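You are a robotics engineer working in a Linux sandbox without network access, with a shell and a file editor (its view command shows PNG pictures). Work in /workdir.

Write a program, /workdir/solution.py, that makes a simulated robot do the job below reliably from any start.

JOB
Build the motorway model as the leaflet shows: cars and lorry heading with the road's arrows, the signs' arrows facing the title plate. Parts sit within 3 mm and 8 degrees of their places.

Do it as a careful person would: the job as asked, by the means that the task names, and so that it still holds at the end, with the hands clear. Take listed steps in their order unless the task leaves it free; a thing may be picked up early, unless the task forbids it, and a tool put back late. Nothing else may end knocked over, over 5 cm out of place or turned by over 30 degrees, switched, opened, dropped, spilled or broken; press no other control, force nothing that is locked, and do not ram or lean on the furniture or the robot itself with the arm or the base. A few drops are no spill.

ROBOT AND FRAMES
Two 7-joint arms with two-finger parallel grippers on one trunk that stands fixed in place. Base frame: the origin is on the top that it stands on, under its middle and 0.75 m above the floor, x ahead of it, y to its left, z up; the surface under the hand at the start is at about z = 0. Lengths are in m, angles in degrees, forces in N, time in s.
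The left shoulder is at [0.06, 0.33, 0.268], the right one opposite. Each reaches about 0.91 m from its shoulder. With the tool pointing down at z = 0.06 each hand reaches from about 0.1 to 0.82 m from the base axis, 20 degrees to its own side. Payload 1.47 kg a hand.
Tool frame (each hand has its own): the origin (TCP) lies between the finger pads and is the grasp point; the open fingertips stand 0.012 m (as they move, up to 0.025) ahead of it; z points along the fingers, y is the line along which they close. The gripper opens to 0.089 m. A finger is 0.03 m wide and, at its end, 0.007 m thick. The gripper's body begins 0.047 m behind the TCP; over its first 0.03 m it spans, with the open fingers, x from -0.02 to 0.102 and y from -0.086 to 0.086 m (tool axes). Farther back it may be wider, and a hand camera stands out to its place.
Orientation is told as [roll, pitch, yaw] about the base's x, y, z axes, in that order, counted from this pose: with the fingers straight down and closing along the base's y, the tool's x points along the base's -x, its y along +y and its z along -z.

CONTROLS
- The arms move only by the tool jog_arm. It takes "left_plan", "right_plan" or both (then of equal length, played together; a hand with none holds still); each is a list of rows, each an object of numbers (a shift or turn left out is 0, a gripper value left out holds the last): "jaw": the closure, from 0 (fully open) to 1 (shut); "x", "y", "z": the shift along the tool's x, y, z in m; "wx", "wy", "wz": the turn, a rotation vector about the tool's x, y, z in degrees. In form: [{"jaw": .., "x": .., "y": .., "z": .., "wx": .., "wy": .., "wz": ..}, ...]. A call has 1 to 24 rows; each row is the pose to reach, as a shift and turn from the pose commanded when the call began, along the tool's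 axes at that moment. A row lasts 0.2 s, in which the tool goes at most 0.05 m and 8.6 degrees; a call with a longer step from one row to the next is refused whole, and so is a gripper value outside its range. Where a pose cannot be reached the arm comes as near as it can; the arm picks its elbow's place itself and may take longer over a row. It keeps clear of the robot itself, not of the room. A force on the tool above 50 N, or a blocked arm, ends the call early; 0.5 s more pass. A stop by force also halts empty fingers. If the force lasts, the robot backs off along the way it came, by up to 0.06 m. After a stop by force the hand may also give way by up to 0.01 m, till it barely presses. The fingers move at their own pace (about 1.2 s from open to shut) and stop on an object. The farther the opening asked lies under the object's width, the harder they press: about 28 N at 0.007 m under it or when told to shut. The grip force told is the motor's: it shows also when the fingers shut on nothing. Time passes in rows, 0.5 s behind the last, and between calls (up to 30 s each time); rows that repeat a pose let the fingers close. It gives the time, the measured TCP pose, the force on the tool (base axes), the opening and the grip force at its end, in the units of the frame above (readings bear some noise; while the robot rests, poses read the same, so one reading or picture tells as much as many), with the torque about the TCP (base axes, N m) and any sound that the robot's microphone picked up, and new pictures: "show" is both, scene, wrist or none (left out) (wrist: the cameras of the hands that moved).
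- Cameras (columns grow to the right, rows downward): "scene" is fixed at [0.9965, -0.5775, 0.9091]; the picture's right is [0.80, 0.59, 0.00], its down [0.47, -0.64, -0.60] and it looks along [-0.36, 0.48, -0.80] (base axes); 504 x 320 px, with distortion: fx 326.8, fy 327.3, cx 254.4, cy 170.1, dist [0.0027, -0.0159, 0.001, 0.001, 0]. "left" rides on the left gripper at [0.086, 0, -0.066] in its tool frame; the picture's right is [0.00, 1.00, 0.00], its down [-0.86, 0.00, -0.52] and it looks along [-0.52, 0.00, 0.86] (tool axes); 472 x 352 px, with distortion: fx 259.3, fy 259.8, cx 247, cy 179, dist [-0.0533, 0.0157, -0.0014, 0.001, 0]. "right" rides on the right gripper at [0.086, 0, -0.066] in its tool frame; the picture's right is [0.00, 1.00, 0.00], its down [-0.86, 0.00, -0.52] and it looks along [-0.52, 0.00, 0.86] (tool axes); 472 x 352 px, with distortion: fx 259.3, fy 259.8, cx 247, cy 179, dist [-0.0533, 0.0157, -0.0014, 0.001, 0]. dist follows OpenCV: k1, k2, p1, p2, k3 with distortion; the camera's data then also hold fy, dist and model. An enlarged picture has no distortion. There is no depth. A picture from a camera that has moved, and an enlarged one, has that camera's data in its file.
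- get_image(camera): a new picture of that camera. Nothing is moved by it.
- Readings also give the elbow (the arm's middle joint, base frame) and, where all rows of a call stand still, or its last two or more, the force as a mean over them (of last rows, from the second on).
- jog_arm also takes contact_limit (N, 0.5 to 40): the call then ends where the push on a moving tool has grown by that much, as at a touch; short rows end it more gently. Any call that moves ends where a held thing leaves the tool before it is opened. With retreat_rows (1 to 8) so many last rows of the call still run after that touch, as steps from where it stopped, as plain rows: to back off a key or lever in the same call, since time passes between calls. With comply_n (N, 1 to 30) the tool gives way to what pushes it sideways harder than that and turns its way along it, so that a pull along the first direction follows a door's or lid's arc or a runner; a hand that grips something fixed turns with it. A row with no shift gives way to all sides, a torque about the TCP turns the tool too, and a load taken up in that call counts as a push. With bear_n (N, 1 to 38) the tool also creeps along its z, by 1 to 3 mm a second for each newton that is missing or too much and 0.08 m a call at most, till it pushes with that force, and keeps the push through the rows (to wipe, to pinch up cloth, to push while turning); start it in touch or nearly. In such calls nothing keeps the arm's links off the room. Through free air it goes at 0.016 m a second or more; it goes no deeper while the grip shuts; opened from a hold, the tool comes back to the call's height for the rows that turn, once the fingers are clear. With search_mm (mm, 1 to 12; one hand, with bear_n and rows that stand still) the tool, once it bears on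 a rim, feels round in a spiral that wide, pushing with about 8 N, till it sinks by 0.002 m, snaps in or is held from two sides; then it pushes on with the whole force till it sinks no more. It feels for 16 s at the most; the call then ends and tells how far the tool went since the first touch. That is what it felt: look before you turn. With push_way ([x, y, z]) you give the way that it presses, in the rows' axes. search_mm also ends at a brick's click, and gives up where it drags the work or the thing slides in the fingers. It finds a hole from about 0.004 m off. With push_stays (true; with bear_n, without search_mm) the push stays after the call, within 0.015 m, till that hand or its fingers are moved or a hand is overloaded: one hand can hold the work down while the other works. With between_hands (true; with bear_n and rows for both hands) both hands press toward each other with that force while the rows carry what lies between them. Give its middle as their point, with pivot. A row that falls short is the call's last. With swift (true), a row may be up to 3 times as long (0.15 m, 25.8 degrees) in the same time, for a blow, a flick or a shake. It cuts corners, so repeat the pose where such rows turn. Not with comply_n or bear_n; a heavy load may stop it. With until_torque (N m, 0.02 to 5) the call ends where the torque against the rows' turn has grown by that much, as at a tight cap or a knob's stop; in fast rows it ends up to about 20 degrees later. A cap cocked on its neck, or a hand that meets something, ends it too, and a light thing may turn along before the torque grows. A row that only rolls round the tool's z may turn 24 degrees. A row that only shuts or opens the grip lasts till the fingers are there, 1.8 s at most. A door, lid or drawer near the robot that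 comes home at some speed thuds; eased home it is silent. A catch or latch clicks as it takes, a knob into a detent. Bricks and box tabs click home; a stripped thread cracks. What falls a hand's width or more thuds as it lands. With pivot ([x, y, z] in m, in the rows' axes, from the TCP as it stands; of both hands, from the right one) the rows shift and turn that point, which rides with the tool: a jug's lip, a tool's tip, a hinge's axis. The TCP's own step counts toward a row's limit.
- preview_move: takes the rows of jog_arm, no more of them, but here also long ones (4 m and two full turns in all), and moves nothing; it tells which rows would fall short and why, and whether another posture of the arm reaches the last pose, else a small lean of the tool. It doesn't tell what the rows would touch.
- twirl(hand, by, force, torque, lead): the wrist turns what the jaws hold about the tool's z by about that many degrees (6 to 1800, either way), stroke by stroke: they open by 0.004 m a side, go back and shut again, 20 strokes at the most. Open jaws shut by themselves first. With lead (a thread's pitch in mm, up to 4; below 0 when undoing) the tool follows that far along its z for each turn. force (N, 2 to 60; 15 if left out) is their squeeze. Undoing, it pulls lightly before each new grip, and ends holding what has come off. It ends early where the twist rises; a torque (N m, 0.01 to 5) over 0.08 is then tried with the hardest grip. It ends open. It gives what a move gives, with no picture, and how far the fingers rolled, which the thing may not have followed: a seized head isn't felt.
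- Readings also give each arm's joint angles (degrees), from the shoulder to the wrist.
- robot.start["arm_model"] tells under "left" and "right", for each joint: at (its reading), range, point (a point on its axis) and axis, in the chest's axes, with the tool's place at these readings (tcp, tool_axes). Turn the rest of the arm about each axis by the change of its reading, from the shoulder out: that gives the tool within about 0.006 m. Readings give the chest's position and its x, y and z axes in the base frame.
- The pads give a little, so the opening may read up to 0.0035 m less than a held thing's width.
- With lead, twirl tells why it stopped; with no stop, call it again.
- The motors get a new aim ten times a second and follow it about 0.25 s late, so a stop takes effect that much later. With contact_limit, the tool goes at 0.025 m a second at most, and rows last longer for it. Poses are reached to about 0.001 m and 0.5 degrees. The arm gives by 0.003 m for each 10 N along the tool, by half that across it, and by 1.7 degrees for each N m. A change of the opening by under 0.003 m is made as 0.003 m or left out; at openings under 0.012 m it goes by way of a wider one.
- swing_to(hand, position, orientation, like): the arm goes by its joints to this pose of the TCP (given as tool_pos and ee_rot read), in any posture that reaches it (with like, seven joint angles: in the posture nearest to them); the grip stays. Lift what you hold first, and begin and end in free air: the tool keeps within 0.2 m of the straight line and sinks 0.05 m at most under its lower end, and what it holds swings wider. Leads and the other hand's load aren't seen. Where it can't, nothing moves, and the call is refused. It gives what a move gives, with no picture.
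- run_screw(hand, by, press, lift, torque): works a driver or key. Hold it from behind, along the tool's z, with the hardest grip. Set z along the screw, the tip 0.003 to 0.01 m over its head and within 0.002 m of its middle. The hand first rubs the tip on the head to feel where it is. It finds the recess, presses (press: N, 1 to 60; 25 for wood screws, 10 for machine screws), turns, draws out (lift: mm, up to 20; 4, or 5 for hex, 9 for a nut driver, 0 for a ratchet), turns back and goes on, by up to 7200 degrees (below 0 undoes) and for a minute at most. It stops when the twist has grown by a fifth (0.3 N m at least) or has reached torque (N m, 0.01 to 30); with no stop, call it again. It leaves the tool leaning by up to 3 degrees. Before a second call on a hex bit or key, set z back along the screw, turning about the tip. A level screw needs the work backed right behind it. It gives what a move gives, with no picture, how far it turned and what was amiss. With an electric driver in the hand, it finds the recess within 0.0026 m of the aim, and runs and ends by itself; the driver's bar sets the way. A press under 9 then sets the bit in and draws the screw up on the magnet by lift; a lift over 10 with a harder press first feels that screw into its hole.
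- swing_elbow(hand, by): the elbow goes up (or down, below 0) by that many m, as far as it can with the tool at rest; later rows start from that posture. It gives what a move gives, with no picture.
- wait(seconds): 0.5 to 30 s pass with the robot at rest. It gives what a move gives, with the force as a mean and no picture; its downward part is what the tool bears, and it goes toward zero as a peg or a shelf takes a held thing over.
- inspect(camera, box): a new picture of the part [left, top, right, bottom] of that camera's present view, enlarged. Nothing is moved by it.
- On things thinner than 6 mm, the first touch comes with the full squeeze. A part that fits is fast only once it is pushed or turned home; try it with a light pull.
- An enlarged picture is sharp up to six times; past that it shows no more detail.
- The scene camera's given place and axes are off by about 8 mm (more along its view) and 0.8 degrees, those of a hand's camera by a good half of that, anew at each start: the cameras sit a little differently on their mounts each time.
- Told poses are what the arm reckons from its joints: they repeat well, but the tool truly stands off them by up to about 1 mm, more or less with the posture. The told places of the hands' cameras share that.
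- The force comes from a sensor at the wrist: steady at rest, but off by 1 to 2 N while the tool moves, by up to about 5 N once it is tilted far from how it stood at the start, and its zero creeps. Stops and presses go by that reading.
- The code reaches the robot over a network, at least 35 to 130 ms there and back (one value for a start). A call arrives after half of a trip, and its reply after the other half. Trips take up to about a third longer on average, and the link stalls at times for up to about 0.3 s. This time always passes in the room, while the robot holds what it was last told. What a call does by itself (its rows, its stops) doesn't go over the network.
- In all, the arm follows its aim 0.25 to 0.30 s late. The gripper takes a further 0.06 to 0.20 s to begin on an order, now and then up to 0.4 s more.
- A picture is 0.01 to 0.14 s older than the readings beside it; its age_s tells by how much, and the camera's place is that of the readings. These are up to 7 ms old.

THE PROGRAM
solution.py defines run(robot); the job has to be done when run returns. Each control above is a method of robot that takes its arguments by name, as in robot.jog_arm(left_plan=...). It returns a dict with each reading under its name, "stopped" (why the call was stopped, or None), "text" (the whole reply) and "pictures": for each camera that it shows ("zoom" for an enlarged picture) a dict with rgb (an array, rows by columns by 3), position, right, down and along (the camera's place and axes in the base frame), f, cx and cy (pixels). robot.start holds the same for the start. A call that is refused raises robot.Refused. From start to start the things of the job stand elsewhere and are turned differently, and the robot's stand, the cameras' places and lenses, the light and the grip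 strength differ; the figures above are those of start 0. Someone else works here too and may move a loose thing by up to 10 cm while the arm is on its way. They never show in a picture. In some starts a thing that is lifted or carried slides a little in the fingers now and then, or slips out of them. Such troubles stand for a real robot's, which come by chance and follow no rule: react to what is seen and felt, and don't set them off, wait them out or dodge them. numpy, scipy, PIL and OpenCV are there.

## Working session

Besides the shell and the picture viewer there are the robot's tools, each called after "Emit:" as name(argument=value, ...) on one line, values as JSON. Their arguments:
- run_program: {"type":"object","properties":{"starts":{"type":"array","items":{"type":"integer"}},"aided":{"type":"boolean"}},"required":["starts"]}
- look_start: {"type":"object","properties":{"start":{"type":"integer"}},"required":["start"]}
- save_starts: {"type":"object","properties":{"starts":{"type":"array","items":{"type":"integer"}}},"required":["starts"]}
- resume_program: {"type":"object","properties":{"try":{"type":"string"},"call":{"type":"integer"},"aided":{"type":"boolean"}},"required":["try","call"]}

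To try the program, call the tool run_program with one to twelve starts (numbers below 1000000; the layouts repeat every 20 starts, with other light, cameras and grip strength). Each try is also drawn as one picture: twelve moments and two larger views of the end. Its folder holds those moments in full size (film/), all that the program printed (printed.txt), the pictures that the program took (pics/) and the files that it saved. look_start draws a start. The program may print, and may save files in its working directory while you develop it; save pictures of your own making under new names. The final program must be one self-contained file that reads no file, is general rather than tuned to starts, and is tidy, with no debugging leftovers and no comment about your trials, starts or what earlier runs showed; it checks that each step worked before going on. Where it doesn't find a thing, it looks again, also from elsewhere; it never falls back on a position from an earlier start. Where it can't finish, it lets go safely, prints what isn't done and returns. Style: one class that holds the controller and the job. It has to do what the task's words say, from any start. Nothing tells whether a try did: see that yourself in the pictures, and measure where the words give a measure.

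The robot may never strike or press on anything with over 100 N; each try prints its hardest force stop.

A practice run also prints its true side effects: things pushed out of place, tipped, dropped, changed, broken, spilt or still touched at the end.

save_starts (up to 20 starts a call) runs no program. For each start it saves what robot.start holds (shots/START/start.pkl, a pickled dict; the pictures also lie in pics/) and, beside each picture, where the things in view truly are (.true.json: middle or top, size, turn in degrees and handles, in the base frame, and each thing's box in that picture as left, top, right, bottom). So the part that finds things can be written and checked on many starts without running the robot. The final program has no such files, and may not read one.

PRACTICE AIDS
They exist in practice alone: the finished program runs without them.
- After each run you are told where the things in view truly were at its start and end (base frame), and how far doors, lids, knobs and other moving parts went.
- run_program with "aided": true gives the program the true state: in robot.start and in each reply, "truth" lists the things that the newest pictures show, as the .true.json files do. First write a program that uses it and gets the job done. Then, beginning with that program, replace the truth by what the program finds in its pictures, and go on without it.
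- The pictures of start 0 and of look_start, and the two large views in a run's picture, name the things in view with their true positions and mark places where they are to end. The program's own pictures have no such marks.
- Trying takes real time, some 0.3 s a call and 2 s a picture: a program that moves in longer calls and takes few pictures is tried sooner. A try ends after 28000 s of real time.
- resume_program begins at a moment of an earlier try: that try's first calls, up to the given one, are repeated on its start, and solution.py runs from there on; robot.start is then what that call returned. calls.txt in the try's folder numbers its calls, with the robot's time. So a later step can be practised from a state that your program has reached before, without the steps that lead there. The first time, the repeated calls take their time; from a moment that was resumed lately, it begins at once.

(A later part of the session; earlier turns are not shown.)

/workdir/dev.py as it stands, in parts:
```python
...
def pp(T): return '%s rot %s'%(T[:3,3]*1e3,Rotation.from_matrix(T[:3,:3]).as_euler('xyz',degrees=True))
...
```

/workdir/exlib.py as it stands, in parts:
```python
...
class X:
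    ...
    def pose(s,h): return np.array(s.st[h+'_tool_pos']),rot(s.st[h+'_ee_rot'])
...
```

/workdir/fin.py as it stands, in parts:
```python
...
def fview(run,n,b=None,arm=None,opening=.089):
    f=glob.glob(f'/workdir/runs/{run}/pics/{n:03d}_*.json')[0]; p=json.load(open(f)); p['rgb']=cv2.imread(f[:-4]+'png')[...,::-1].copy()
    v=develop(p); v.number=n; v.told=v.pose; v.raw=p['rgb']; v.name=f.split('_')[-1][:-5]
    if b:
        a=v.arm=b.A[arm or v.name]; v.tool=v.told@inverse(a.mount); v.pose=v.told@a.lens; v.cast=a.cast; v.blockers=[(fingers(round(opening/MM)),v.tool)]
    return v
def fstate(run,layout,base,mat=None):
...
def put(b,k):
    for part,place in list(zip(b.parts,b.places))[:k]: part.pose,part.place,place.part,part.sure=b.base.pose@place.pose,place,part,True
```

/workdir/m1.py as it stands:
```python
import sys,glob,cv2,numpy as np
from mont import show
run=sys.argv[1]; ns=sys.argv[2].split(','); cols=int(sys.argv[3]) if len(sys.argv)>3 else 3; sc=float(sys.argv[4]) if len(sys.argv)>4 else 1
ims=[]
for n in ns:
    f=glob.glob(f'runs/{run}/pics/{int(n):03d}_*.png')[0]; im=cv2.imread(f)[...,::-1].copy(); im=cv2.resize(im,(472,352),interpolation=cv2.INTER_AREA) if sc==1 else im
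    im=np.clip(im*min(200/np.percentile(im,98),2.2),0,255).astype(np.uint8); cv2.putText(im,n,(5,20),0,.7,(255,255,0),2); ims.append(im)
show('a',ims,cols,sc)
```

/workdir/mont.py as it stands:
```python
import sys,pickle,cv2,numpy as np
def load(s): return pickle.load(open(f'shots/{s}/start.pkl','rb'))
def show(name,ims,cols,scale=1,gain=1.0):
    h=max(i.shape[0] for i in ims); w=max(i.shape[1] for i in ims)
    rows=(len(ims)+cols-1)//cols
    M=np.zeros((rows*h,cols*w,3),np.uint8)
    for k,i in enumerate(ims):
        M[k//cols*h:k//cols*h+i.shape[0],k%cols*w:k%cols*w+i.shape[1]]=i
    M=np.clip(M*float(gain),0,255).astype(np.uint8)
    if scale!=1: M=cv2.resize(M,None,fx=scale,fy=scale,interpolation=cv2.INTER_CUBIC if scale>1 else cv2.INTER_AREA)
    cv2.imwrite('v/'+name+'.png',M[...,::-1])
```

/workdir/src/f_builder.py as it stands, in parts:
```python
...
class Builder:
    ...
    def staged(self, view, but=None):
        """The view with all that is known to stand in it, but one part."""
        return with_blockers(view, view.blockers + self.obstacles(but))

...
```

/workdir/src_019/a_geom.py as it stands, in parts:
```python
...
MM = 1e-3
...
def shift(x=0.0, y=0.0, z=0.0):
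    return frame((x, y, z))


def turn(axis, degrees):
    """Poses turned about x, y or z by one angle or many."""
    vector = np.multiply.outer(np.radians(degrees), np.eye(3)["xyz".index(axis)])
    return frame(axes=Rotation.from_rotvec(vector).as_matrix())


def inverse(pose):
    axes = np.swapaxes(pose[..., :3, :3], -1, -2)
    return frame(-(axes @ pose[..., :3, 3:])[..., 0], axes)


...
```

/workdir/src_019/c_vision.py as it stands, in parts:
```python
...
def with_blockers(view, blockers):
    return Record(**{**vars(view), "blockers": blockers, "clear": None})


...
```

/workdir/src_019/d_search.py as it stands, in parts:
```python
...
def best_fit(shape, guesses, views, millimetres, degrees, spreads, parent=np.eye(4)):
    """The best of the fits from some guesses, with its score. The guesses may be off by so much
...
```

View /workdir/v/e1.png

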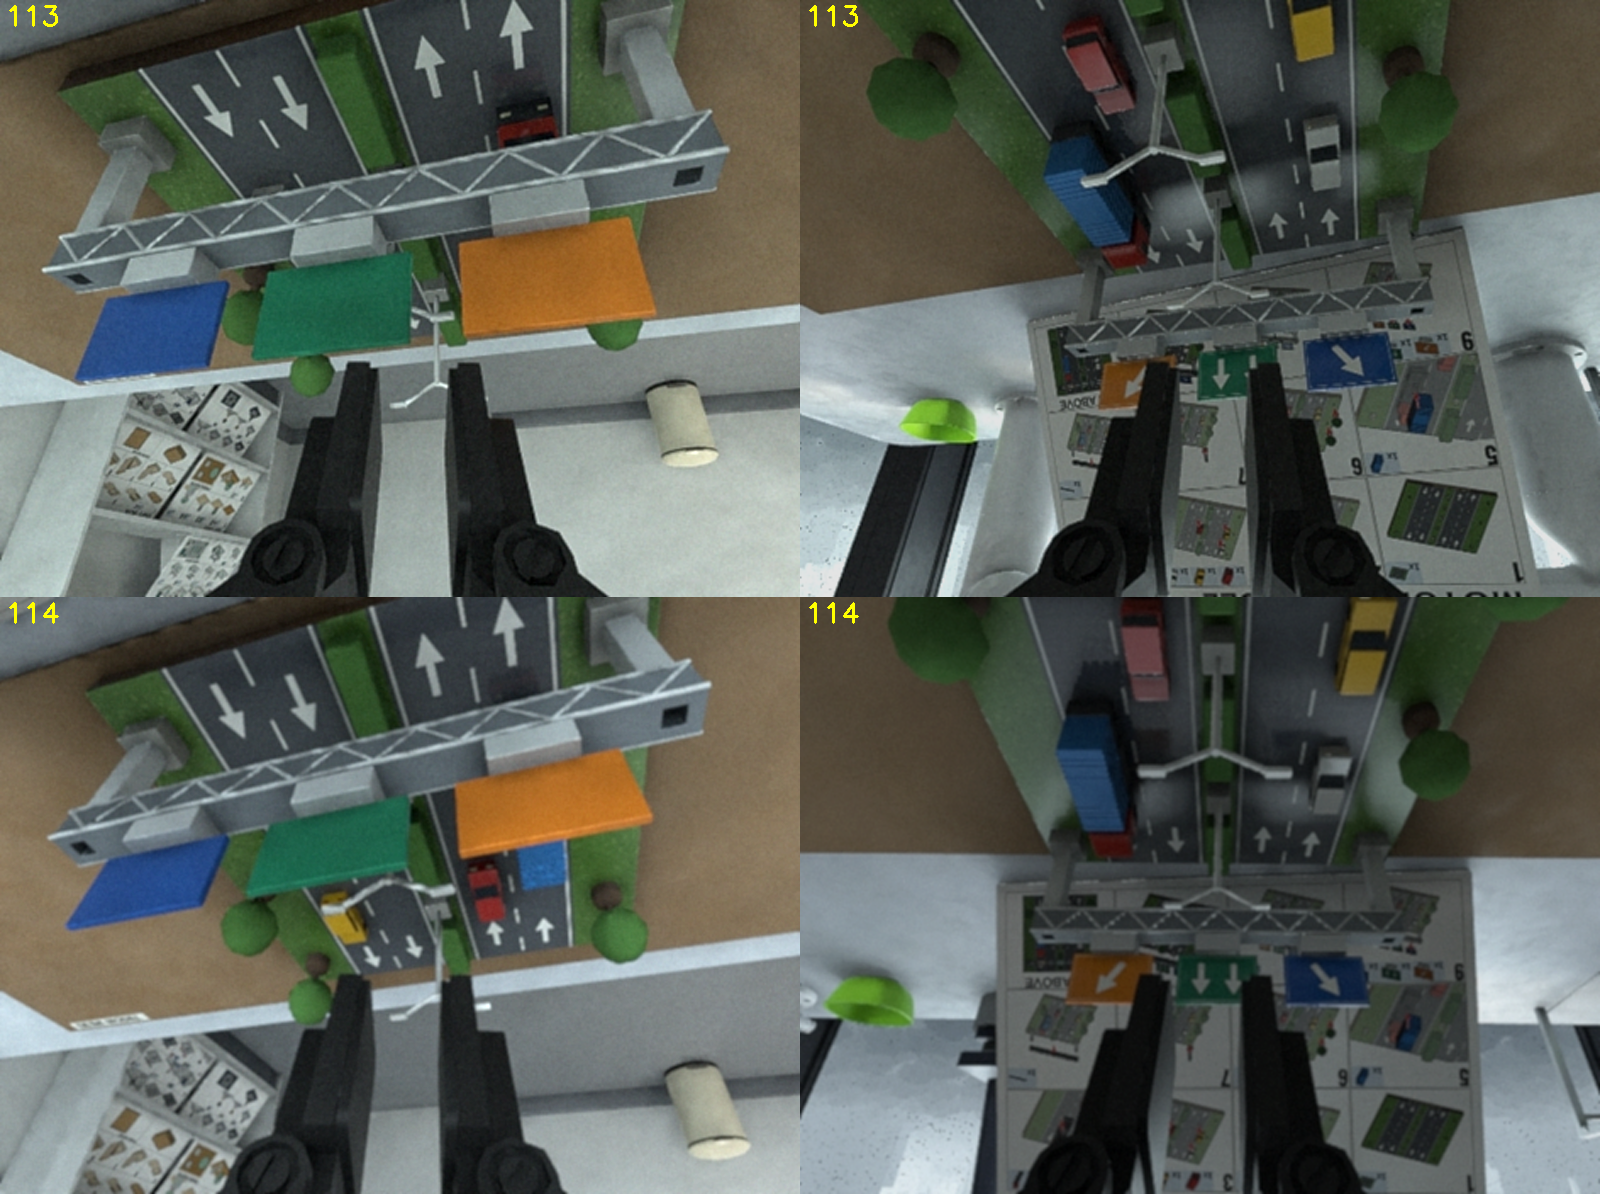

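View /workdir/v/e2.png

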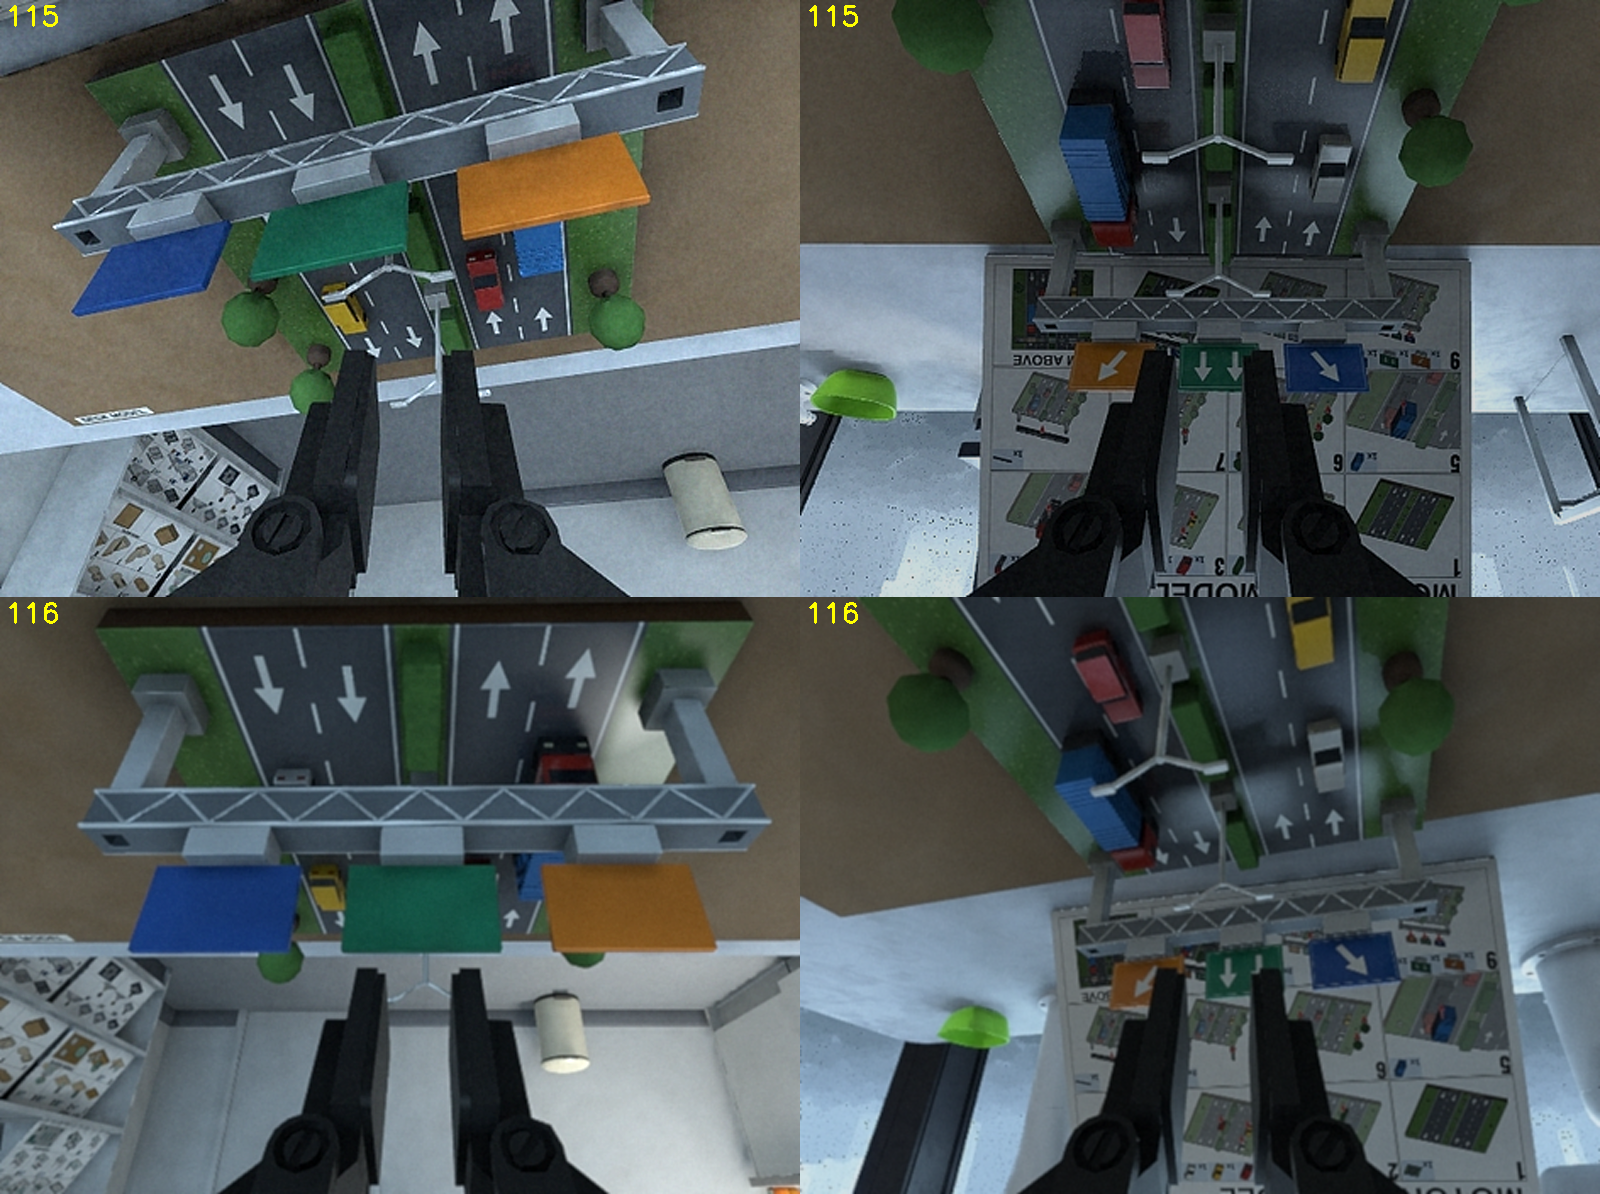

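```bash
cd /workdir && cat fin.py; cat t_101c.py; grep -n "" runs/021_start116/calls.txt | sed -n 380,520p | cut -c1-220
```

```text
from dev import *
import json
from mont import load
def fview(run,n,b=None,arm=None,opening=.089):
    f=glob.glob(f'/workdir/runs/{run}/pics/{n:03d}_*.json')[0]; p=json.load(open(f)); p['rgb']=cv2.imread(f[:-4]+'png')[...,::-1].copy()
    v=develop(p); v.number=n; v.told=v.pose; v.raw=p['rgb']; v.name=f.split('_')[-1][:-5]
    if b:
        a=v.arm=b.A[arm or v.name]; v.tool=v.told@inverse(a.mount); v.pose=v.told@a.lens; v.cast=a.cast; v.blockers=[(fingers(round(opening/MM)),v.tool)]
    return v
def fstate(run,layout,base,mat=None):
    st=load(layout); b=Builder(Record(start=st,Refused=KeyError)); b.A={a.name:a for a in b.arms}
    b.base.pose=base; b.leaflet.pose=pickle.load(open('/workdir/leaves.pkl','rb'))[layout]; b.lowest=OVER_PARTS
    sy=-.3 if layout in(4,8,14,15,17,18) else {6:-.05,7:.05,13:-.05,19:-.05}.get(layout,0); b.mat.pose=shift(.522-.05*(layout==19),sy,.006)
    ns=sorted(int(f.split('/')[-1][:3]) for f in glob.glob(f'/workdir/runs/{run}/pics/*.json')); first=[n for n in ns if n>0]
    for n in first[1:9]:
        v=fview(run,n); 
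        if v.name=='zoom': break
        v=fview(run,n,b); b.views.append(v)
        f=best_fit(b.base.pegged,[b.base.pose@shift(x,y) for x in (0,.005,-.005) for y in (0,.005,-.005)],[b.staged(v)],5,1,(6,4,3,2,1,.5,.4)); b.calibrate(v,f)
        v.arm.cast=v.arm.cast+(road_cast(b.base.shape,f.pose,v)-v.arm.cast)/v.arm.sightings
        print(n,v.name,'%.2f'%f.support,pp(b.base.pose),pp(v.arm.lens))
    return b
def put(b,k):
    for part,place in list(zip(b.parts,b.places))[:k]: part.pose,part.place,place.part,part.sure=b.base.pose@place.pose,place,part,True
from fin import *
run='018_start101'; b=fstate(run,1,shift(.503,.029,.022)@turn('z',180)); put(b,13); part=b.parts[13]; S=part.shape; G=b.base.pose@b.places[13].pose
V={n:fview(run,n,b,'right',w) for n,w in ((447,.026),(451,.026),(454,.026),(458,.026))}
for n in (463,466,469,472,475,478,481,484,488,491,494,497,500,503,506,509): V[n]=fview(run,n,b,'right',.089)
for n in (517,520,523,526,529): V[n]=fview(run,n,b,'left',.089)
def rel(P): return pp(inverse(G)@P)
f=fit_perched(part.kind,G,[b.staged(V[n]) for n in (447,451,454)]); print('perched %.2f'%f.score,rel(f.pose))
part.pose=f.pose; part.since=451; b.views=[V[n] for n in (447,451,454)]; b.pictures=455
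b.identify(part); print('ident',rel(part.pose))
b.recheck(part,V[458]); print('recheck',rel(part.pose))
b.read(b.robot.start); m=b.plan(b.places[13]); print(m.cost,m.arm.name,m.place is not None,pp(m.grip))
part.last=part.pose@shift(.008,0,.007); part.pose=None; part.searches=0; b.places[13].tries=2
for ns in ((463,466,469),(454,),(458,)):
  for fallen in (0,):
    part.fallen=fallen; t=time.time(); part.searches=0 if len(ns)<4 else 2
    F=b.candidates([part],[with_blockers(V[n],V[n].blockers+[(b.leaflet.shape,b.leaflet.pose)]) for n in ns]); F.sort(key=lambda f:-f.score); print(ns,fallen,'%.0fs'%(time.time()-t))
    for f in F[:3]: print('   %.2f share %.1f'%(f.score,f.share),rel(f.pose),middle_of(S,f.pose))
380:380 643.7 s swing_to
381:381 645.9 s jog_arm
382:382 647.0 s wait
383:383 647.0 s get_image
384:384 648.0 s jog_arm
385:385 652.0 s jog_arm
386:386 653.2 s jog_arm
387:387 654.4 s jog_arm
388:388 655.5 s wait
389:389 655.5 s inspect
390:390 658.8 s swing_to
391:391 660.6 s jog_arm
392:392 661.6 s wait
393:393 661.7 s inspect
394:394 666.0 s jog_arm
395:395 667.2 s jog_arm
396:396 668.8 s jog_arm
397:397 671.0 s swing_to
398:398 673.2 s jog_arm
399:399 674.3 s wait
400:400 674.3 s get_image
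401:401 675.3 s jog_arm
402:402 679.0 s jog_arm
403:403 680.2 s jog_arm
404:404 681.4 s jog_arm
405:405 682.4 s wait
406:406 682.5 s inspect
407:407 685.1 s jog_arm
408:408 686.7 s swing_to
409:409 688.3 s swing_to
410:410 692.1 s swing_to
411:411 694.4 s jog_arm
412:412 695.4 s wait
413:413 695.5 s inspect
414:414 699.5 s jog_arm
415:415 700.7 s jog_arm
416:416 702.7 s jog_arm
417:417 705.0 s swing_to
418:418 706.1 s wait
419:419 706.2 s get_image
420:420 707.2 s jog_arm
421:421 711.0 s jog_arm
422:422 713.5 s jog_arm
423:423 714.3 s jog_arm
424:424 715.4 s wait
425:425 715.5 s get_image
426:426 716.5 s jog_arm
427:427 717.6 s wait
428:428 717.7 s get_image
429:429 718.7 s jog_arm
430:430 720.9 s jog_arm
431:431 721.6 s jog_arm
432:432 722.7 s wait
433:433 722.8 s get_image
434:434 723.9 s jog_arm
435:435 724.9 s wait
436:436 725.0 s get_image
437:437 726.0 s jog_arm
438:438 728.6 s jog_arm
439:439 731.2 s jog_arm
440:440 732.0 s jog_arm
441:441 733.5 s jog_arm
442:442 735.3 s swing_to
443:443 737.3 s jog_arm
444:444 738.3 s wait
445:445 738.4 s get_image
446:446 739.3 s jog_arm
447:447 742.1 s jog_arm
448:448 743.3 s jog_arm
449:449 744.3 s jog_arm
450:450 745.4 s wait
451:451 745.4 s inspect
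452:452 747.4 s jog_arm
453:453 748.3 s swing_to
454:454 749.5 s jog_arm
455:455 750.6 s wait
456:456 750.6 s inspect
457:457 754.7 s jog_arm
458:458 756.1 s jog_arm
459:459 758.3 s jog_arm
460:460 760.1 s swing_to
461:461 761.3 s jog_arm
462:462 762.4 s wait
463:463 762.5 s get_image
464:464 763.5 s jog_arm
465:465 767.5 s jog_arm
466:466 770.1 s jog_arm
467:467 770.9 s jog_arm
468:468 771.9 s wait
469:469 772.0 s get_image
470:470 773.1 s jog_arm
471:471 774.1 s wait
472:472 774.2 s get_image
473:473 775.3 s jog_arm
474:474 778.9 s jog_arm
475:475 796.0 s jog_arm
476:476 797.6 s jog_arm
477:477 798.8 s jog_arm
478:478 800.0 s wait
479:479 800.1 s inspect
480:480 803.6 s swing_to
481:481 804.7 s wait
482:482 804.8 s inspect
483:483 807.6 s swing_to
484:484 808.7 s wait
485:485 808.8 s inspect
486:486 813.5 s swing_to
487:487 814.6 s wait
488:488 814.7 s inspect
489:489 817.1 s swing_to
490:490 818.3 s jog_arm
491:491 819.4 s wait
492:492 819.5 s inspect
493:493 822.7 s jog_arm
494:494 824.1 s jog_arm
495:495 826.4 s jog_arm
496:496 827.3 s swing_to
497:497 828.5 s jog_arm
498:498 829.6 s wait
499:499 829.7 s get_image
500:500 830.7 s jog_arm
501:501 835.0 s jog_arm
502:502 836.2 s jog_arm
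503:503 837.2 s jog_arm
504:504 838.2 s wait
505:505 838.3 s inspect
506:506 840.8 s jog_arm
507:507 842.6 s swing_to
508:508 843.8 s jog_arm
509:509 844.8 s wait
510:510 844.9 s inspect
511:511 848.3 s jog_arm
512:512 849.5 s jog_arm
513:513 851.8 s jog_arm
514:514 855.7 s swing_to
515:515 856.9 s jog_arm
516:516 857.9 s wait
517:517 858.0 s get_image
518:518 859.0 s jog_arm
519:519 863.2 s jog_arm
520:520 864.4 s jog_arm
```

```bash
cd /workdir && ls runs/021_start116/pics/*.png | sed 's/.*\///' | awk -F_ '$1>440 && $1<570' | tr '\n' ' '
```

```text
448_right.png 454_zoom.png 461_zoom.png 468_left.png 474_left.png 477_left.png 482_left.png 485_left.png 494_left.png 501_zoom.png 506_zoom.png 513_left.png 519_left.png 522_left.png 530_zoom.png 533_zoom.png 536_zoom.png 539_zoom.png 543_zoom.png 550_left.png 557_zoom.png 562_zoom.png 569_left.png 
```

```bash
cd /workdir && python3 m1.py 021_start116 461,468,474,477,482,485,494,501,506,513,519,522,530,533,536,543,550,557 4 1
```

```text
(no output)
```

View /workdir/v/a.png

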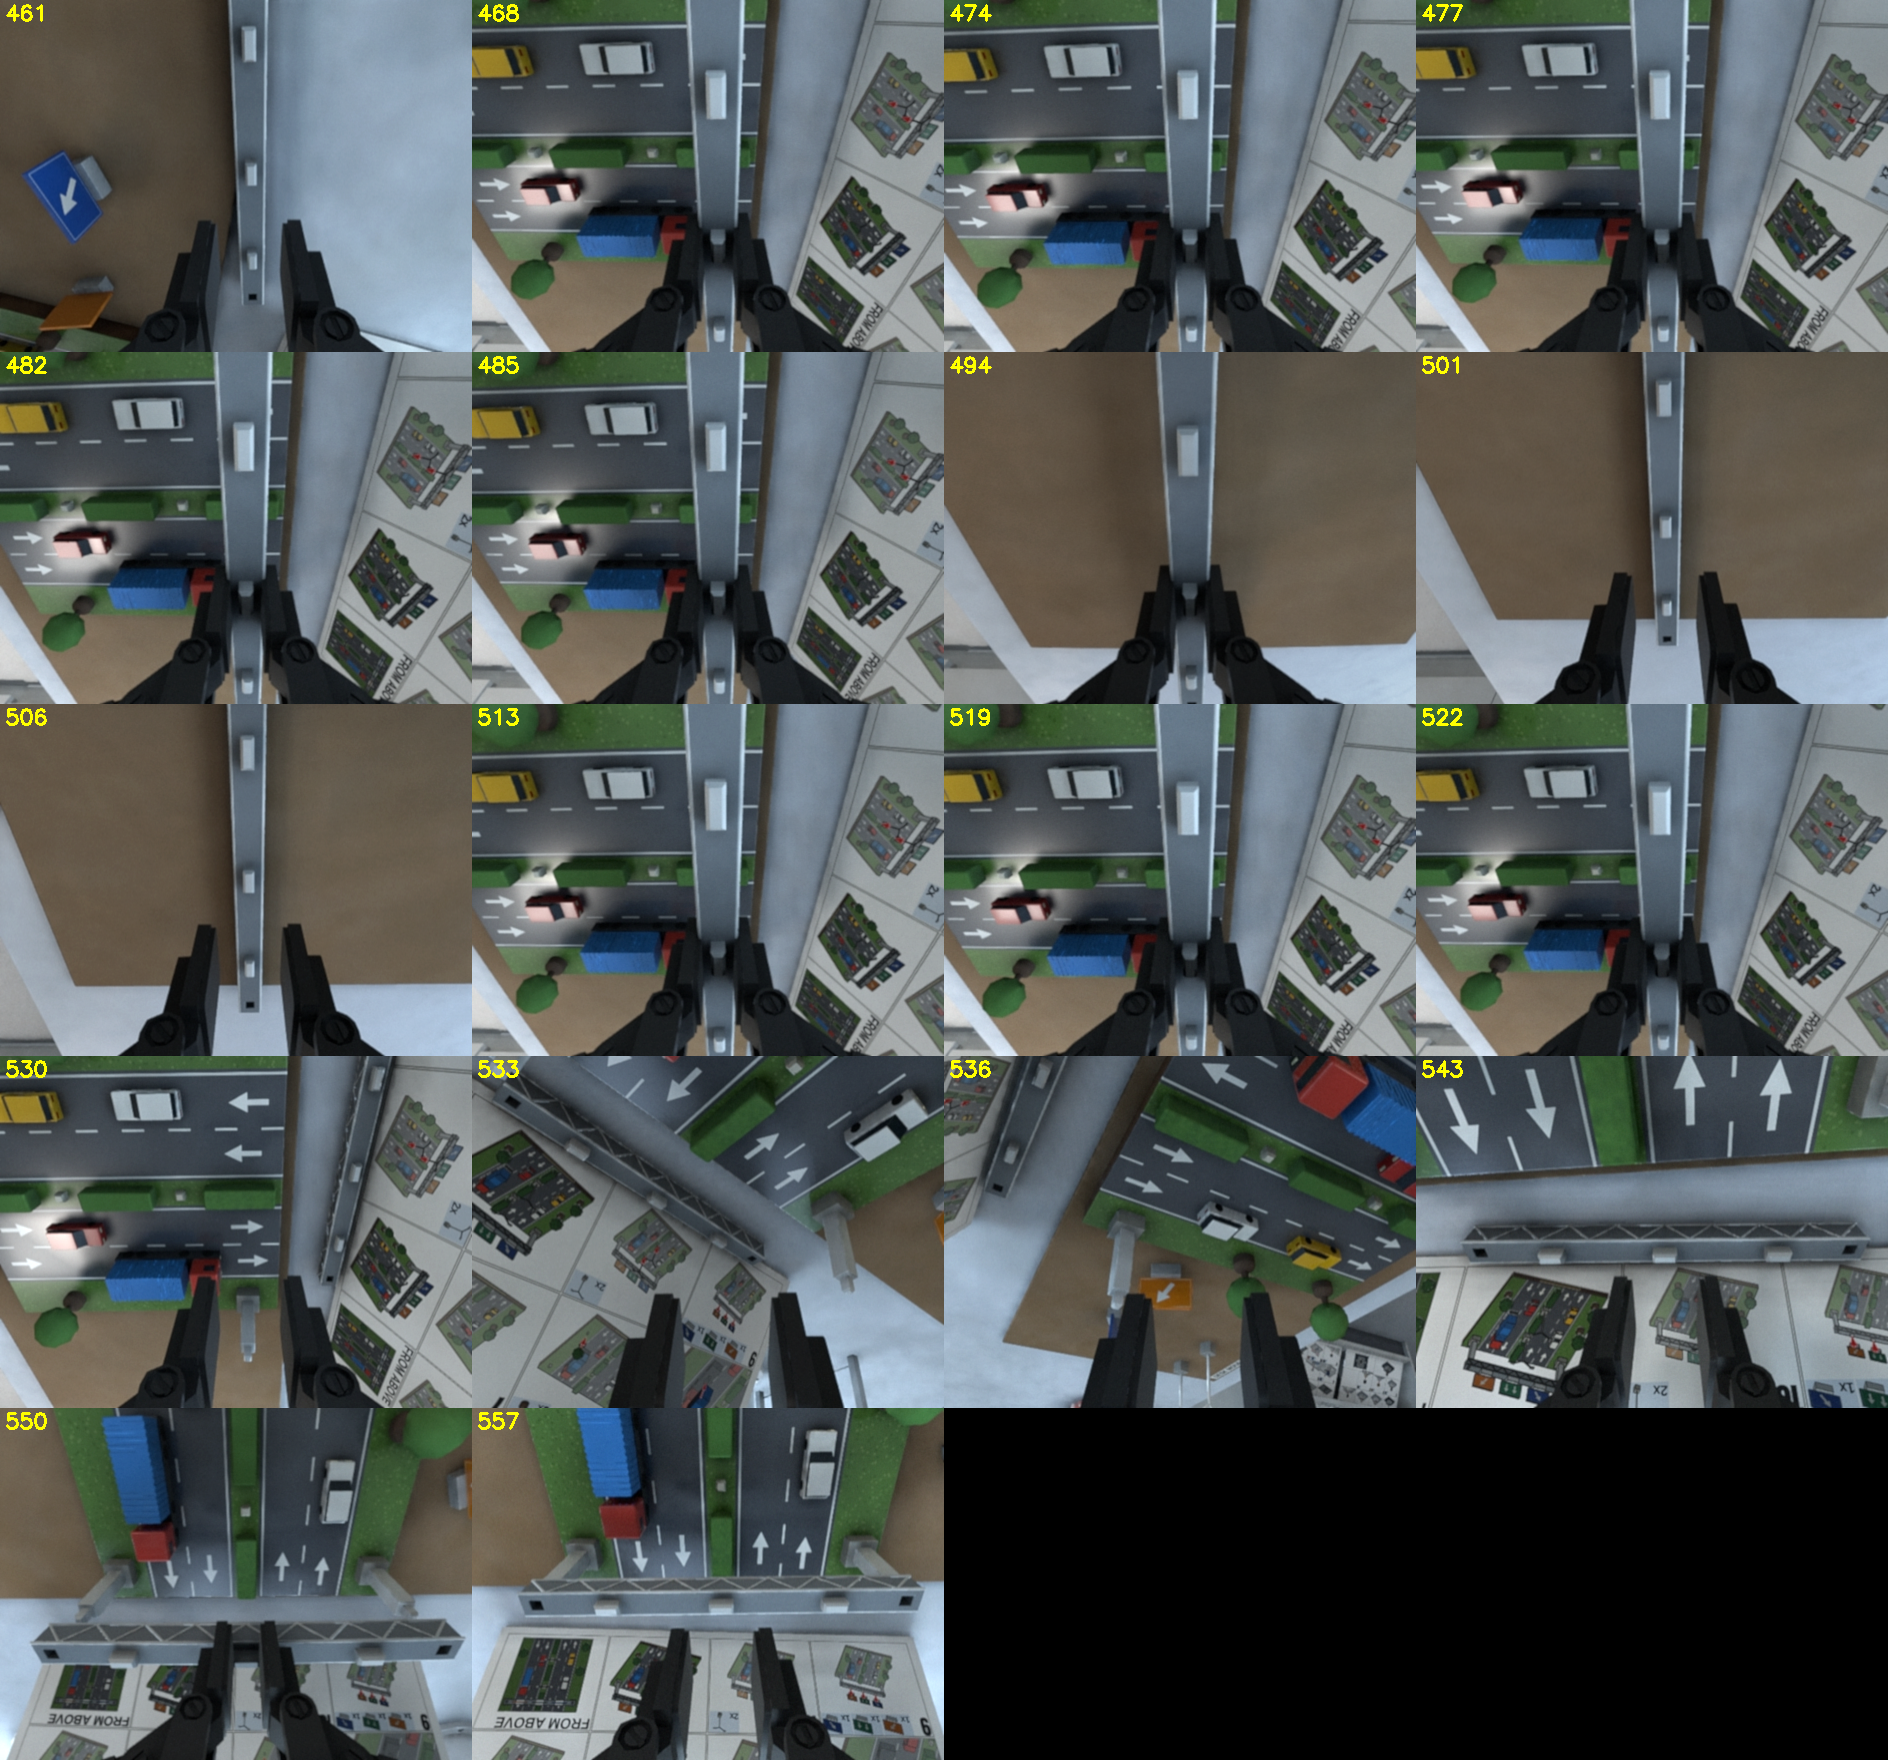

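```bash
cd /workdir && for f in runs/01[2-7]*/printed.txt; do echo "== $f"; grep -A14 "plan beam" $f | awk '/plan (blue|green|orange)/{exit} {print}' | grep -E "plan beam|load|lowered|let go|sits|Setb" | cut -c1-170; done | head -170
```

```text
== runs/012_start22/printed.txt
t650 p82 plan beam right cost 0.6 w15 tilt 0>0  0.3s
 load w14.7 firm 0.74 slid 0.71 (-0.3 0.0 0.7 | -0.3 0.5 0.1)
 lowered 0.6 [-0.3 -0.4]
 let go [-0.3 -0.4  0.6]
 sits beam True home 0.65 (0.2 -0.3 -0.2 | 0.0 0.1 -0.1) other 0.64 (-2.5 0.3 7.8 | 0.4 3.0 -0.0)
== runs/012_start25/printed.txt
t564 p67 plan beam right cost 21.9 w18 tilt 0>0 STAGE (429.1 271.0 14.1 | 90.0 0.0 -30.0) 0.4s
 load w14.8 firm 0.53 slid 0.66 (0.2 0.2 0.1 | -0.0 -0.1 0.4)
 lowered -1.2 [-0.3  0.3]
 let go [-0.3  0.3 -1.2]
t589 p70 plan beam right cost 41.5 w18 tilt 0>0 STAGE (435.6 259.7 14.1 | 90.0 0.0 -90.0) 0.2s
 load w14.8 firm 0.65 slid 0.68 (0.0 0.3 0.2 | -0.0 -0.1 -0.1)
 lowered -0.5 [-0.   1.1]
 let go [-0.   1.1 -0.5]
t611 p73 plan beam right cost 57.9 w18 tilt 1>0 STAGE (429.1 271.0 14.1 | 90.0 0.0 -30.0) 0.2s
 load w14.8 firm 0.54 slid 0.67 (5.8 -8.4 -0.1 | 0.0 -0.3 6.6)
 load w14.8 firm 0.67 slid 0.67 (0.0 0.2 -0.0 | -0.0 -0.0 -0.6)
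 lowered -1.0 [-0.   0.6]
 let go [-0.   0.6 -1. ]
t638 p77 plan beam right cost 77.3 w18 tilt 0>0 STAGE (435.6 259.7 14.1 | 90.0 0.0 -90.0) 0.2s
 load w14.8 firm 0.63 slid 0.63 (-0.2 0.2 0.1 | -0.0 -0.2 -0.1)
 lowered -0.8 [-0.1  0.8]
 let go [-0.1  0.8 -0.8]
t660 p80 plan beam right cost 93.9 w18 tilt 0>0 STAGE (429.1 271.0 14.1 | 90.0 0.0 -30.0) 0.2s
 load w14.8 firm 0.54 slid 0.66 (0.3 0.0 0.1 | 0.0 -0.1 -0.0)
 lowered -0.3 [0.1 0.3]
 let go [ 0.1  0.3 -0.3]
t684 p83 plan beam right cost 113.3 w18 tilt 0>0 STAGE (435.6 259.7 14.1 | 90.0 0.0 -90.0) 0.3s
 load w14.8 firm 0.62 slid 0.65 (-0.0 0.4 0.1 | -0.0 -0.2 0.0)
 lowered -1.6 [-0.1  0.1]
 let go [-0.1  0.1 -1.6]
t707 p86 plan beam right cost 129.9 w18 tilt 0>0 STAGE (429.1 271.0 14.1 | 90.0 0.0 -30.0) 0.3s
 load w14.8 firm 0.55 slid 0.67 (0.4 0.1 0.1 | 0.0 -0.1 0.1)
 lowered -1.1 [-0.5  0.4]
 let go [-0.5  0.4 -1.1]
t730 p89 plan beam right cost 149.3 w18 tilt 0>0 STAGE (435.6 259.7 14.1 | 90.0 0.0 -90.0) 0.3s
 load w14.8 firm 0.62 slid 0.64 (0.2 0.4 0.1 | -0.0 -0.2 0.5)
 lowered -1.4 [ 0.4 -0.2]
 let go [ 0.4 -0.2 -1.4]
t755 p92 plan beam right cost 165.9 w18 tilt 0>0 STAGE (429.1 271.0 14.1 | 90.0 0.0 -30.0) 0.3s
 load w14.8 firm 0.53 slid 0.66 (5.6 -8.6 -0.0 | 0.0 -0.3 6.6)
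 load w14.8 firm 0.67 slid 0.67 (0.3 0.1 -0.1 | 0.0 0.0 -0.6)
 lowered -1.8 [0.3 0.1]
 let go [ 0.3  0.1 -1.8]
t781 p96 plan beam right cost 185.5 w18 tilt 0>0 STAGE (435.6 259.7 14.1 | 90.0 0.0 -90.0) 0.3s
 load w14.8 firm 0.64 slid 0.64 (0.1 0.1 0.2 | 0.0 -0.1 -0.2)
 lowered -1.0 [0.3 0.9]
 let go [ 0.3  0.9 -1. ]
t806 p99 plan beam right cost 201.9 w18 tilt 0>0 STAGE (429.1 271.0 14.1 | 90.0 0.0 -30.0) 0.3s
 load w14.8 firm 0.47 slid 0.63 (6.2 -8.5 -0.1 | 0.0 -0.3 7.0)
 load w14.8 firm 0.63 slid 0.63 (0.2 0.3 -0.0 | -0.0 -0.0 -0.6)
 lowered -1.5 [0.7 0. ]
 let go [ 0.7  0.  -1.5]
t831 p103 plan beam right cost 221.3 w18 tilt 0>0 STAGE (435.6 259.7 14.1 | 90.0 0.0 -90.0) 0.3s
 load w14.8 firm 0.49 slid 0.57 (-0.2 0.1 0.1 | -0.0 -0.2 0.1)
 lowered -0.4 [0.6 0.5]
 let go [ 0.6  0.5 -0.4]
t854 p106 plan beam right cost 237.9 w18 tilt 0>0 STAGE (429.1 271.0 14.1 | 90.0 0.0 -30.0) 0.3s
 load w14.8 firm 0.37 slid 0.56 (5.1 -7.6 -0.0 | 0.0 -0.2 6.6)
 load w14.8 firm 0.56 slid 0.55 (-0.2 0.4 -0.0 | -0.1 -0.1 -0.6)
 lowered -0.7 [0.2 0.3]
 let go [ 0.2  0.3 -0.7]
t878 p110 plan beam right cost 257.3 w18 tilt 0>0 STAGE (435.6 259.7 14.1 | 90.0 0.0 -90.0) 0.3s
 load w15.2 firm 0.44 slid 0.53 (-0.0 0.3 0.1 | -0.0 -0.1 0.1)
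 lowered -0.1 [0.4 1. ]
 let go [ 0.4  1.  -0.1]
== runs/012_start35/printed.txt
== runs/012_start36/printed.txt
== runs/013_start45/printed.txt
t653 p84 plan beam right cost 0.6 w15 tilt 0>0  0.4s
 load w14.7 firm 0.74 slid 0.69 (0.4 -0.6 0.5 | -0.5 -0.6 0.0)
 lowered 0.5 [0.4 0.5]
 let go [0.4 0.5 0.5]
 sits beam True home 0.69 (0.3 -0.5 -0.2 | 0.0 0.1 -0.1) other 0.67 (3.3 0.4 7.8 | -4.7 -0.8 179.8)
== runs/013_start48/printed.txt
== runs/013_start55/printed.txt
t743 p93 plan beam right cost 2.1 w15 tilt 0>0  0.4s
 load w15.6 firm 0.57 slid 0.58 (0.2 0.5 0.5 | -0.5 -0.0 0.1)
 lowered 4.6 [ 0.6 -0.8]
 load w15.2 firm 0.58 slid 0.58 (0.5 -0.3 0.2 | -0.1 -0.3 0.0)
 load w15.2 firm 0.58 slid 0.58 (0.1 -0.1 0.1 | -0.2 -0.2 -0.0)
 lowered 4.4 [0.1 0. ]
Setback: the beam does not go onto its peg
t788 p97 plan beam right cost 4.2 w15 tilt -1>0 STAGE (481.7 0.7 6.0 | 0.0 0.0 90.0) 0.0s
 load w15.2 firm 0.63 slid 0.63 (0.6 -0.1 -0.0 | -0.2 -0.1 -0.0)
 lowered 4.8 [0.7 0.7]
 let go [0.7 0.7 4.8]
t803 p99 plan beam right cost 0.6 w15 tilt 0>0  0.1s
 load w14.8 firm 0.62 slid 0.60 (-0.7 -0.4 0.3 | -0.3 1.4 -0.2)
 lowered 6.8 [1.  0.5]
 let go [1.3 0.3 0.2]
 sits beam True home 0.58 (-0.0 -0.0 0.1 | -0.0 -0.1 -0.4) other 0.58 (-0.4 -0.0 9.7 | 0.6 -0.7 0.2)
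== runs/013_start56/printed.txt
t667 p83 plan beam left cost 2.8 w15 tilt 10>0  0.5s
 load w14.7 firm 0.70 slid 0.68 (-1.0 0.4 1.1 | 0.0 1.2 0.4)
 lowered 2.3 [ 0.8 -0.6]
 let go [ 1.  -0.9  1.9]
 sits beam True home 0.68 (-0.1 0.2 -0.1 | -0.1 -0.1 -0.0) other 0.68 (-2.8 -0.1 7.4 | 1.3 2.8 0.1)
== runs/014_start30/printed.txt
t601 p69 plan beam right cost 0.6 w15 tilt 0>0  0.4s
 load w15.0 firm 0.61 slid 0.64 (0.4 -0.5 0.1 | 0.0 -0.2 -0.1)
 lowered -0.5 [0.  0.3]
 let go [ 0.   0.3 -0.5]
 sits beam True home 0.63 (-0.0 -0.3 -0.2 | 0.0 -0.1 -0.1) other 0.63 (-3.5 0.8 8.1 | 4.7 -1.0 179.9)
== runs/014_start41/printed.txt
t594 p69 plan beam right cost 0.7 w15 tilt 0>0  0.5s
 load w14.9 firm 0.72 slid 0.72 (1.0 0.1 0.6 | 0.2 -2.3 -0.3)
 lowered 1.5 [-0.4  0.1]
 let go [-0.4  0.1  1.5]
 sits beam True home 0.60 (-0.6 -0.5 0.3 | 0.1 -0.1 -0.1) other 0.53 (2.4 -0.6 7.4 | -1.6 -2.8 0.4)
== runs/014_start65/printed.txt
t594 p67 plan beam right cost 0.6 w15 tilt 0>0  0.5s
 load w14.8 firm 0.57 slid 0.60 (0.1 -0.2 0.3 | 0.0 0.0 0.5)
 lowered -0.3 [1.1 0.1]
 let go [ 1.1  0.1 -0.3]
 sits beam True home 0.55 (-0.0 0.5 -0.2 | -0.1 0.0 -0.2) other 0.59 (3.2 0.2 7.6 | -4.6 -1.8 179.6)
== runs/014_start68/printed.txt
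t529 p66 plan beam right cost 1.4 w15 tilt 1>0  0.5s
 load w14.8 firm 0.59 slid 0.68 (-0.4 0.4 0.1 | -0.3 0.3 -0.3)
 lowered -0.5 [0.9 0. ]
 let go [ 0.9  0.  -0.5]
 sits beam True home 0.67 (0.1 0.1 -0.2 | -0.0 0.1 -0.1) other 0.70 (3.4 -0.4 7.9 | -4.6 -0.4 179.9)
== runs/015_start26/printed.txt
t605 p73 plan beam right cost 1.0 w15 tilt 1>0  0.6s
 load w14.7 0.68 0.68 (-0.1 -0.4 0.2 | -0.2 -0.1 -0.0) dz 0.2
 lowered -0.4 [0.7 0.6]
 let go [ 0.7  0.6 -0.4]
 sits beam True home 0.72 (-0.0 -0.4 -0.1 | 0.0 -0.0 -0.0) other 0.69 (-2.9 0.6 7.6 | 0.9 2.9 -0.1)
== runs/015_start37/printed.txt
t641 p81 plan beam right cost 1.0 w15 tilt 0>0  0.5s
 load w14.9 0.66 0.66 (-0.1 -0.5 -0.0 | -0.1 -0.3 0.1) dz -0.0
 lowered -0.6 [ 0.9 -0.7]
 let go [ 0.9 -0.7 -0.6]
 sits beam True home 0.63 (-0.1 0.5 -0.2 | -0.1 -0.1 0.1) other 0.64 (-3.7 0.3 9.1 | -5.1 2.4 -179.9)
== runs/015_start39/printed.txt
t695 p86 plan beam right cost 1.3 w15 tilt 0>0  0.7s
Setback: the beam needs another grip
t703 p87 plan beam right cost 1.7 w15 tilt 0>0  0.2s
 load w14.9 0.66 0.65 (-0.1 -0.6 0.1 | -0.3 0.3 -0.0) dz 0.1
 lowered -0.6 [0.6 0.5]
 let go [ 0.6  0.5 -0.6]
 sits beam True home 0.68 (0.4 0.0 -0.1 | -0.0 0.0 -0.5) other 0.67 (3.4 0.5 8.2 | 1.3 -3.0 -0.0)
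== runs/015_start43/printed.txt
t605 p69 plan beam right cost 1.2 w15 tilt 2>0  0.8s
 load w14.9 0.53 0.52 (-0.1 0.4 -0.3 | -0.2 -0.1 -0.2) dz -0.3
 lowered -0.5 [ 0.8 -0.4]
 let go [ 0.8 -0.4 -0.5]
 sits beam True home 0.59 (-0.0 0.4 -0.2 | -0.1 0.1 -0.1) other 0.61 (3.5 -0.2 8.6 | -4.9 -0.6 179.8)
== runs/016_start27/printed.txt
== runs/016_start31/printed.txt
t846 p71 plan beam right cost 0.5 w15 tilt 5>0  0.5s
 load w14.8 0.66 0.65 (0.8 0.2 1.0 | 0.2 -0.3 -0.3) dz 1.0
 lowered 2.0 [0.3 0.5]
 let go [0.7 1.2 1.9]
 sits beam True home 0.74 (0.0 0.1 -0.2 | 0.0 -0.0 0.0) other 0.74 (3.1 -0.0 6.6 | -3.6 -2.3 179.9)
== runs/016_start32/printed.txt
== runs/016_start33/printed.txt
t708 p66 plan beam right cost 0.9 w15 tilt 0>0  0.4s
 load w14.8 0.64 0.62 (1.0 0.1 1.9 | 0.4 -0.9 -0.2) dz 1.9
 lowered 2.9 [0.6 0.8]
 let go [0.6 1.6 2.6]
 sits beam True home 0.57 (0.2 0.2 -0.5 | -0.1 0.0 0.1) other 0.61 (3.3 0.2 8.2 | -5.2 -2.5 179.9)
== runs/016_start34/printed.txt
== runs/016_start38/printed.txt
t848 p77 plan beam right cost 1.0 w15 tilt 0>0  0.5s
 load w14.9 0.67 0.65 (0.1 -0.4 0.1 | 0.0 -0.5 -0.2) dz 0.1
 lowered -0.9 [ 0.5 -0.4]
 let go [ 0.5 -0.4 -0.9]
 sits beam True home 0.71 (-0.3 0.3 0.0 | 0.1 0.0 0.3) other 0.70 (-2.9 0.4 7.0 | -4.2 2.3 -179.8)
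```

```bash
cd /workdir && grep -n "def " dev.py; cat > t_116.py <<'E'
from fin import *
run='021_start116'; b=fstate(run,16,shift(.502,0,.022)@turn('z',90)); put(b,13); part=b.parts[13]; S=part.shape
print(json.load(open(glob.glob(f'runs/{run}/pics/468_*.json')[0])).keys())
for n in (468,474,477,482,485,513,519,522):
    v=fview(run,n,b,'left',.015); 
    G=b.base.pose@b.places[13].pose
    best=None
    for z in (23,):
        g=shift(z=z*MM)@G
        for name,mm,dg in (('free',(2,2,2),(1,2,1)),):
            f=best_fit(S,[g,g@shift(x=.003),g@shift(x=-.003),g@shift(z=.003),g@shift(z=-.003)],[v],mm,dg,(2.5,1.5,1,.6,.4,.3))
            v2=with_blockers(v,v.blockers+[(S,f.pose)])
            fb=best_fit(b.base.pegged,[b.base.pose],[b.staged(v2)],(2,2,.6),(.1,.1,.5),(2.5,1.5,.8,.5,.3))
            print(n,'%.2f'%f.score,'beam vs goal',pp(inverse(fb.pose@b.places[13].pose)@f.pose),'in tool',pp(inverse(v.tool)@f.pose),'base',pp(fb.pose),'%.2f'%fb.support)
E
python3 t_116.py
```

```text
6:def overlay(view,items,gain=1.3,scale=1):
13:def shapefit(fn,P,free,poses,obs,vtrust,ptrust=None,spreads=(2,1,.6,.4,.3,.25),quiet=False,pprior=3.0):
47:def pp(T): return '%s rot %s'%(T[:3,3]*1e3,Rotation.from_matrix(T[:3,:3]).as_euler('xyz',degrees=True))
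49:def calview(k,i):
54:def KIT():
57:def rec(run,n):
64:def state(run,upto,at=None,keep=True):
78:def crop(v,S,P,s=3,pad=12,raw=False,size=None):
12 right 0.86 [504.697   4.154  22.   ] rot [ 0.     0.    90.462] [ 0.073 -0.235  0.067] rot [-0.364 -0.168 -0.191]
16 right 0.88 [501.679   0.368  22.   ] rot [-0.002  0.005 90.441] [ 0.803 -3.142 -3.552] rot [-0.297 -0.156 -0.208]
20 right 0.84 [501.487   0.545  22.034] rot [-0.002  0.008 90.072] [ 2.247 -2.84  -3.709] rot [-0.263 -0.431  0.031]
24 right 0.85 [501.369   0.583  22.024] rot [-0.012  0.016 90.064] [ 2.364 -3.107 -3.833] rot [-0.316 -0.454  0.015]
31 left 0.84 [501.381   0.595  22.017] rot [-0.012  0.016 90.086] [ 2.133 -0.603 -9.525] rot [ 0.134 -0.028  0.464]
35 left 0.84 [501.344   0.531  22.004] rot [-0.011  0.016 90.043] [  2.526  -0.454 -10.03 ] rot [ 0.172 -0.061  0.485]
39 left 0.86 [501.793   0.341  22.032] rot [-0.007  0.013 90.008] [  1.491  -0.681 -10.168] rot [ 0.162 -0.039  0.524]
43 left 0.84 [501.913   0.258  22.047] rot [-0.006  0.015 90.   ] [  1.315  -0.497 -10.232] rot [ 0.17  -0.056  0.53 ]
dict_keys(['position', 'right', 'down', 'along', 'f', 'cx', 'cy', 'fy', 'dist', 'model', 'age_s'])
468 0.62 beam vs goal [-1.824  0.116 25.387] rot [ 0.665 -0.968  0.299] in tool [ 7.853  1.259 25.182] rot [-179.134    0.788 -179.905] base [503.921   0.102  22.316] rot [-0.027  0.059 89.998] 0.89
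474 0.61 beam vs goal [-1.274  1.441 19.816] rot [ 0.994 -0.498 -0.196] in tool [ 8.018  1.348 24.362] rot [-178.906    0.883 -179.917] base [504.162   0.051  22.486] rot [-0.027  0.023 90.019] 0.84
477 0.62 beam vs goal [-1.547  0.297 23.662] rot [ 0.741 -0.741  0.314] in tool [ 7.708  1.256 24.742] rot [-179.156    1.097 -179.924] base [504.095   0.101  22.348] rot [-0.018  0.047 90.022] 0.88
482 0.63 beam vs goal [-1.506  0.099 29.148] rot [ 0.637 -0.078 -0.062] in tool [ 7.497  1.322 24.914] rot [-178.958    1.344 -179.93 ] base [504.049   0.075  22.136] rot [-0.017  0.056 90.019] 0.91
485 0.42 beam vs goal [ 1.802  0.805 25.543] rot [0.259 0.004 1.206] in tool [-2.563  3.058 28.084] rot [-179.169   -1.462  178.844] base [504.008  -0.036  22.33 ] rot [-0.004  0.017 90.024] 0.85
513 0.53 beam vs goal [ 0.515  1.184 21.802] rot [-0.228 -0.017  0.122] in tool [-6.45   1.754 28.115] rot [179.878   0.177 179.98 ] base [504.165  -0.022  22.297] rot [-0.017  0.019 90.016] 0.85
519 0.53 beam vs goal [ 0.462  1.726 23.825] rot [-0.027  0.431  0.051] in tool [-5.316  1.012 20.326] rot [-179.895   -0.724 -179.913] base [503.897  -0.306  22.382] rot [-0.012  0.021 90.016] 0.85
522 0.52 beam vs goal [ 0.299  1.704 22.649] rot [-0.297  0.282  0.124] in tool [-6.648  1.648 27.841] rot [ 179.607   -1.258 -179.993] base [504.063  -0.211  22.192] rot [-0.011  0.012 90.034] 0.85
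```

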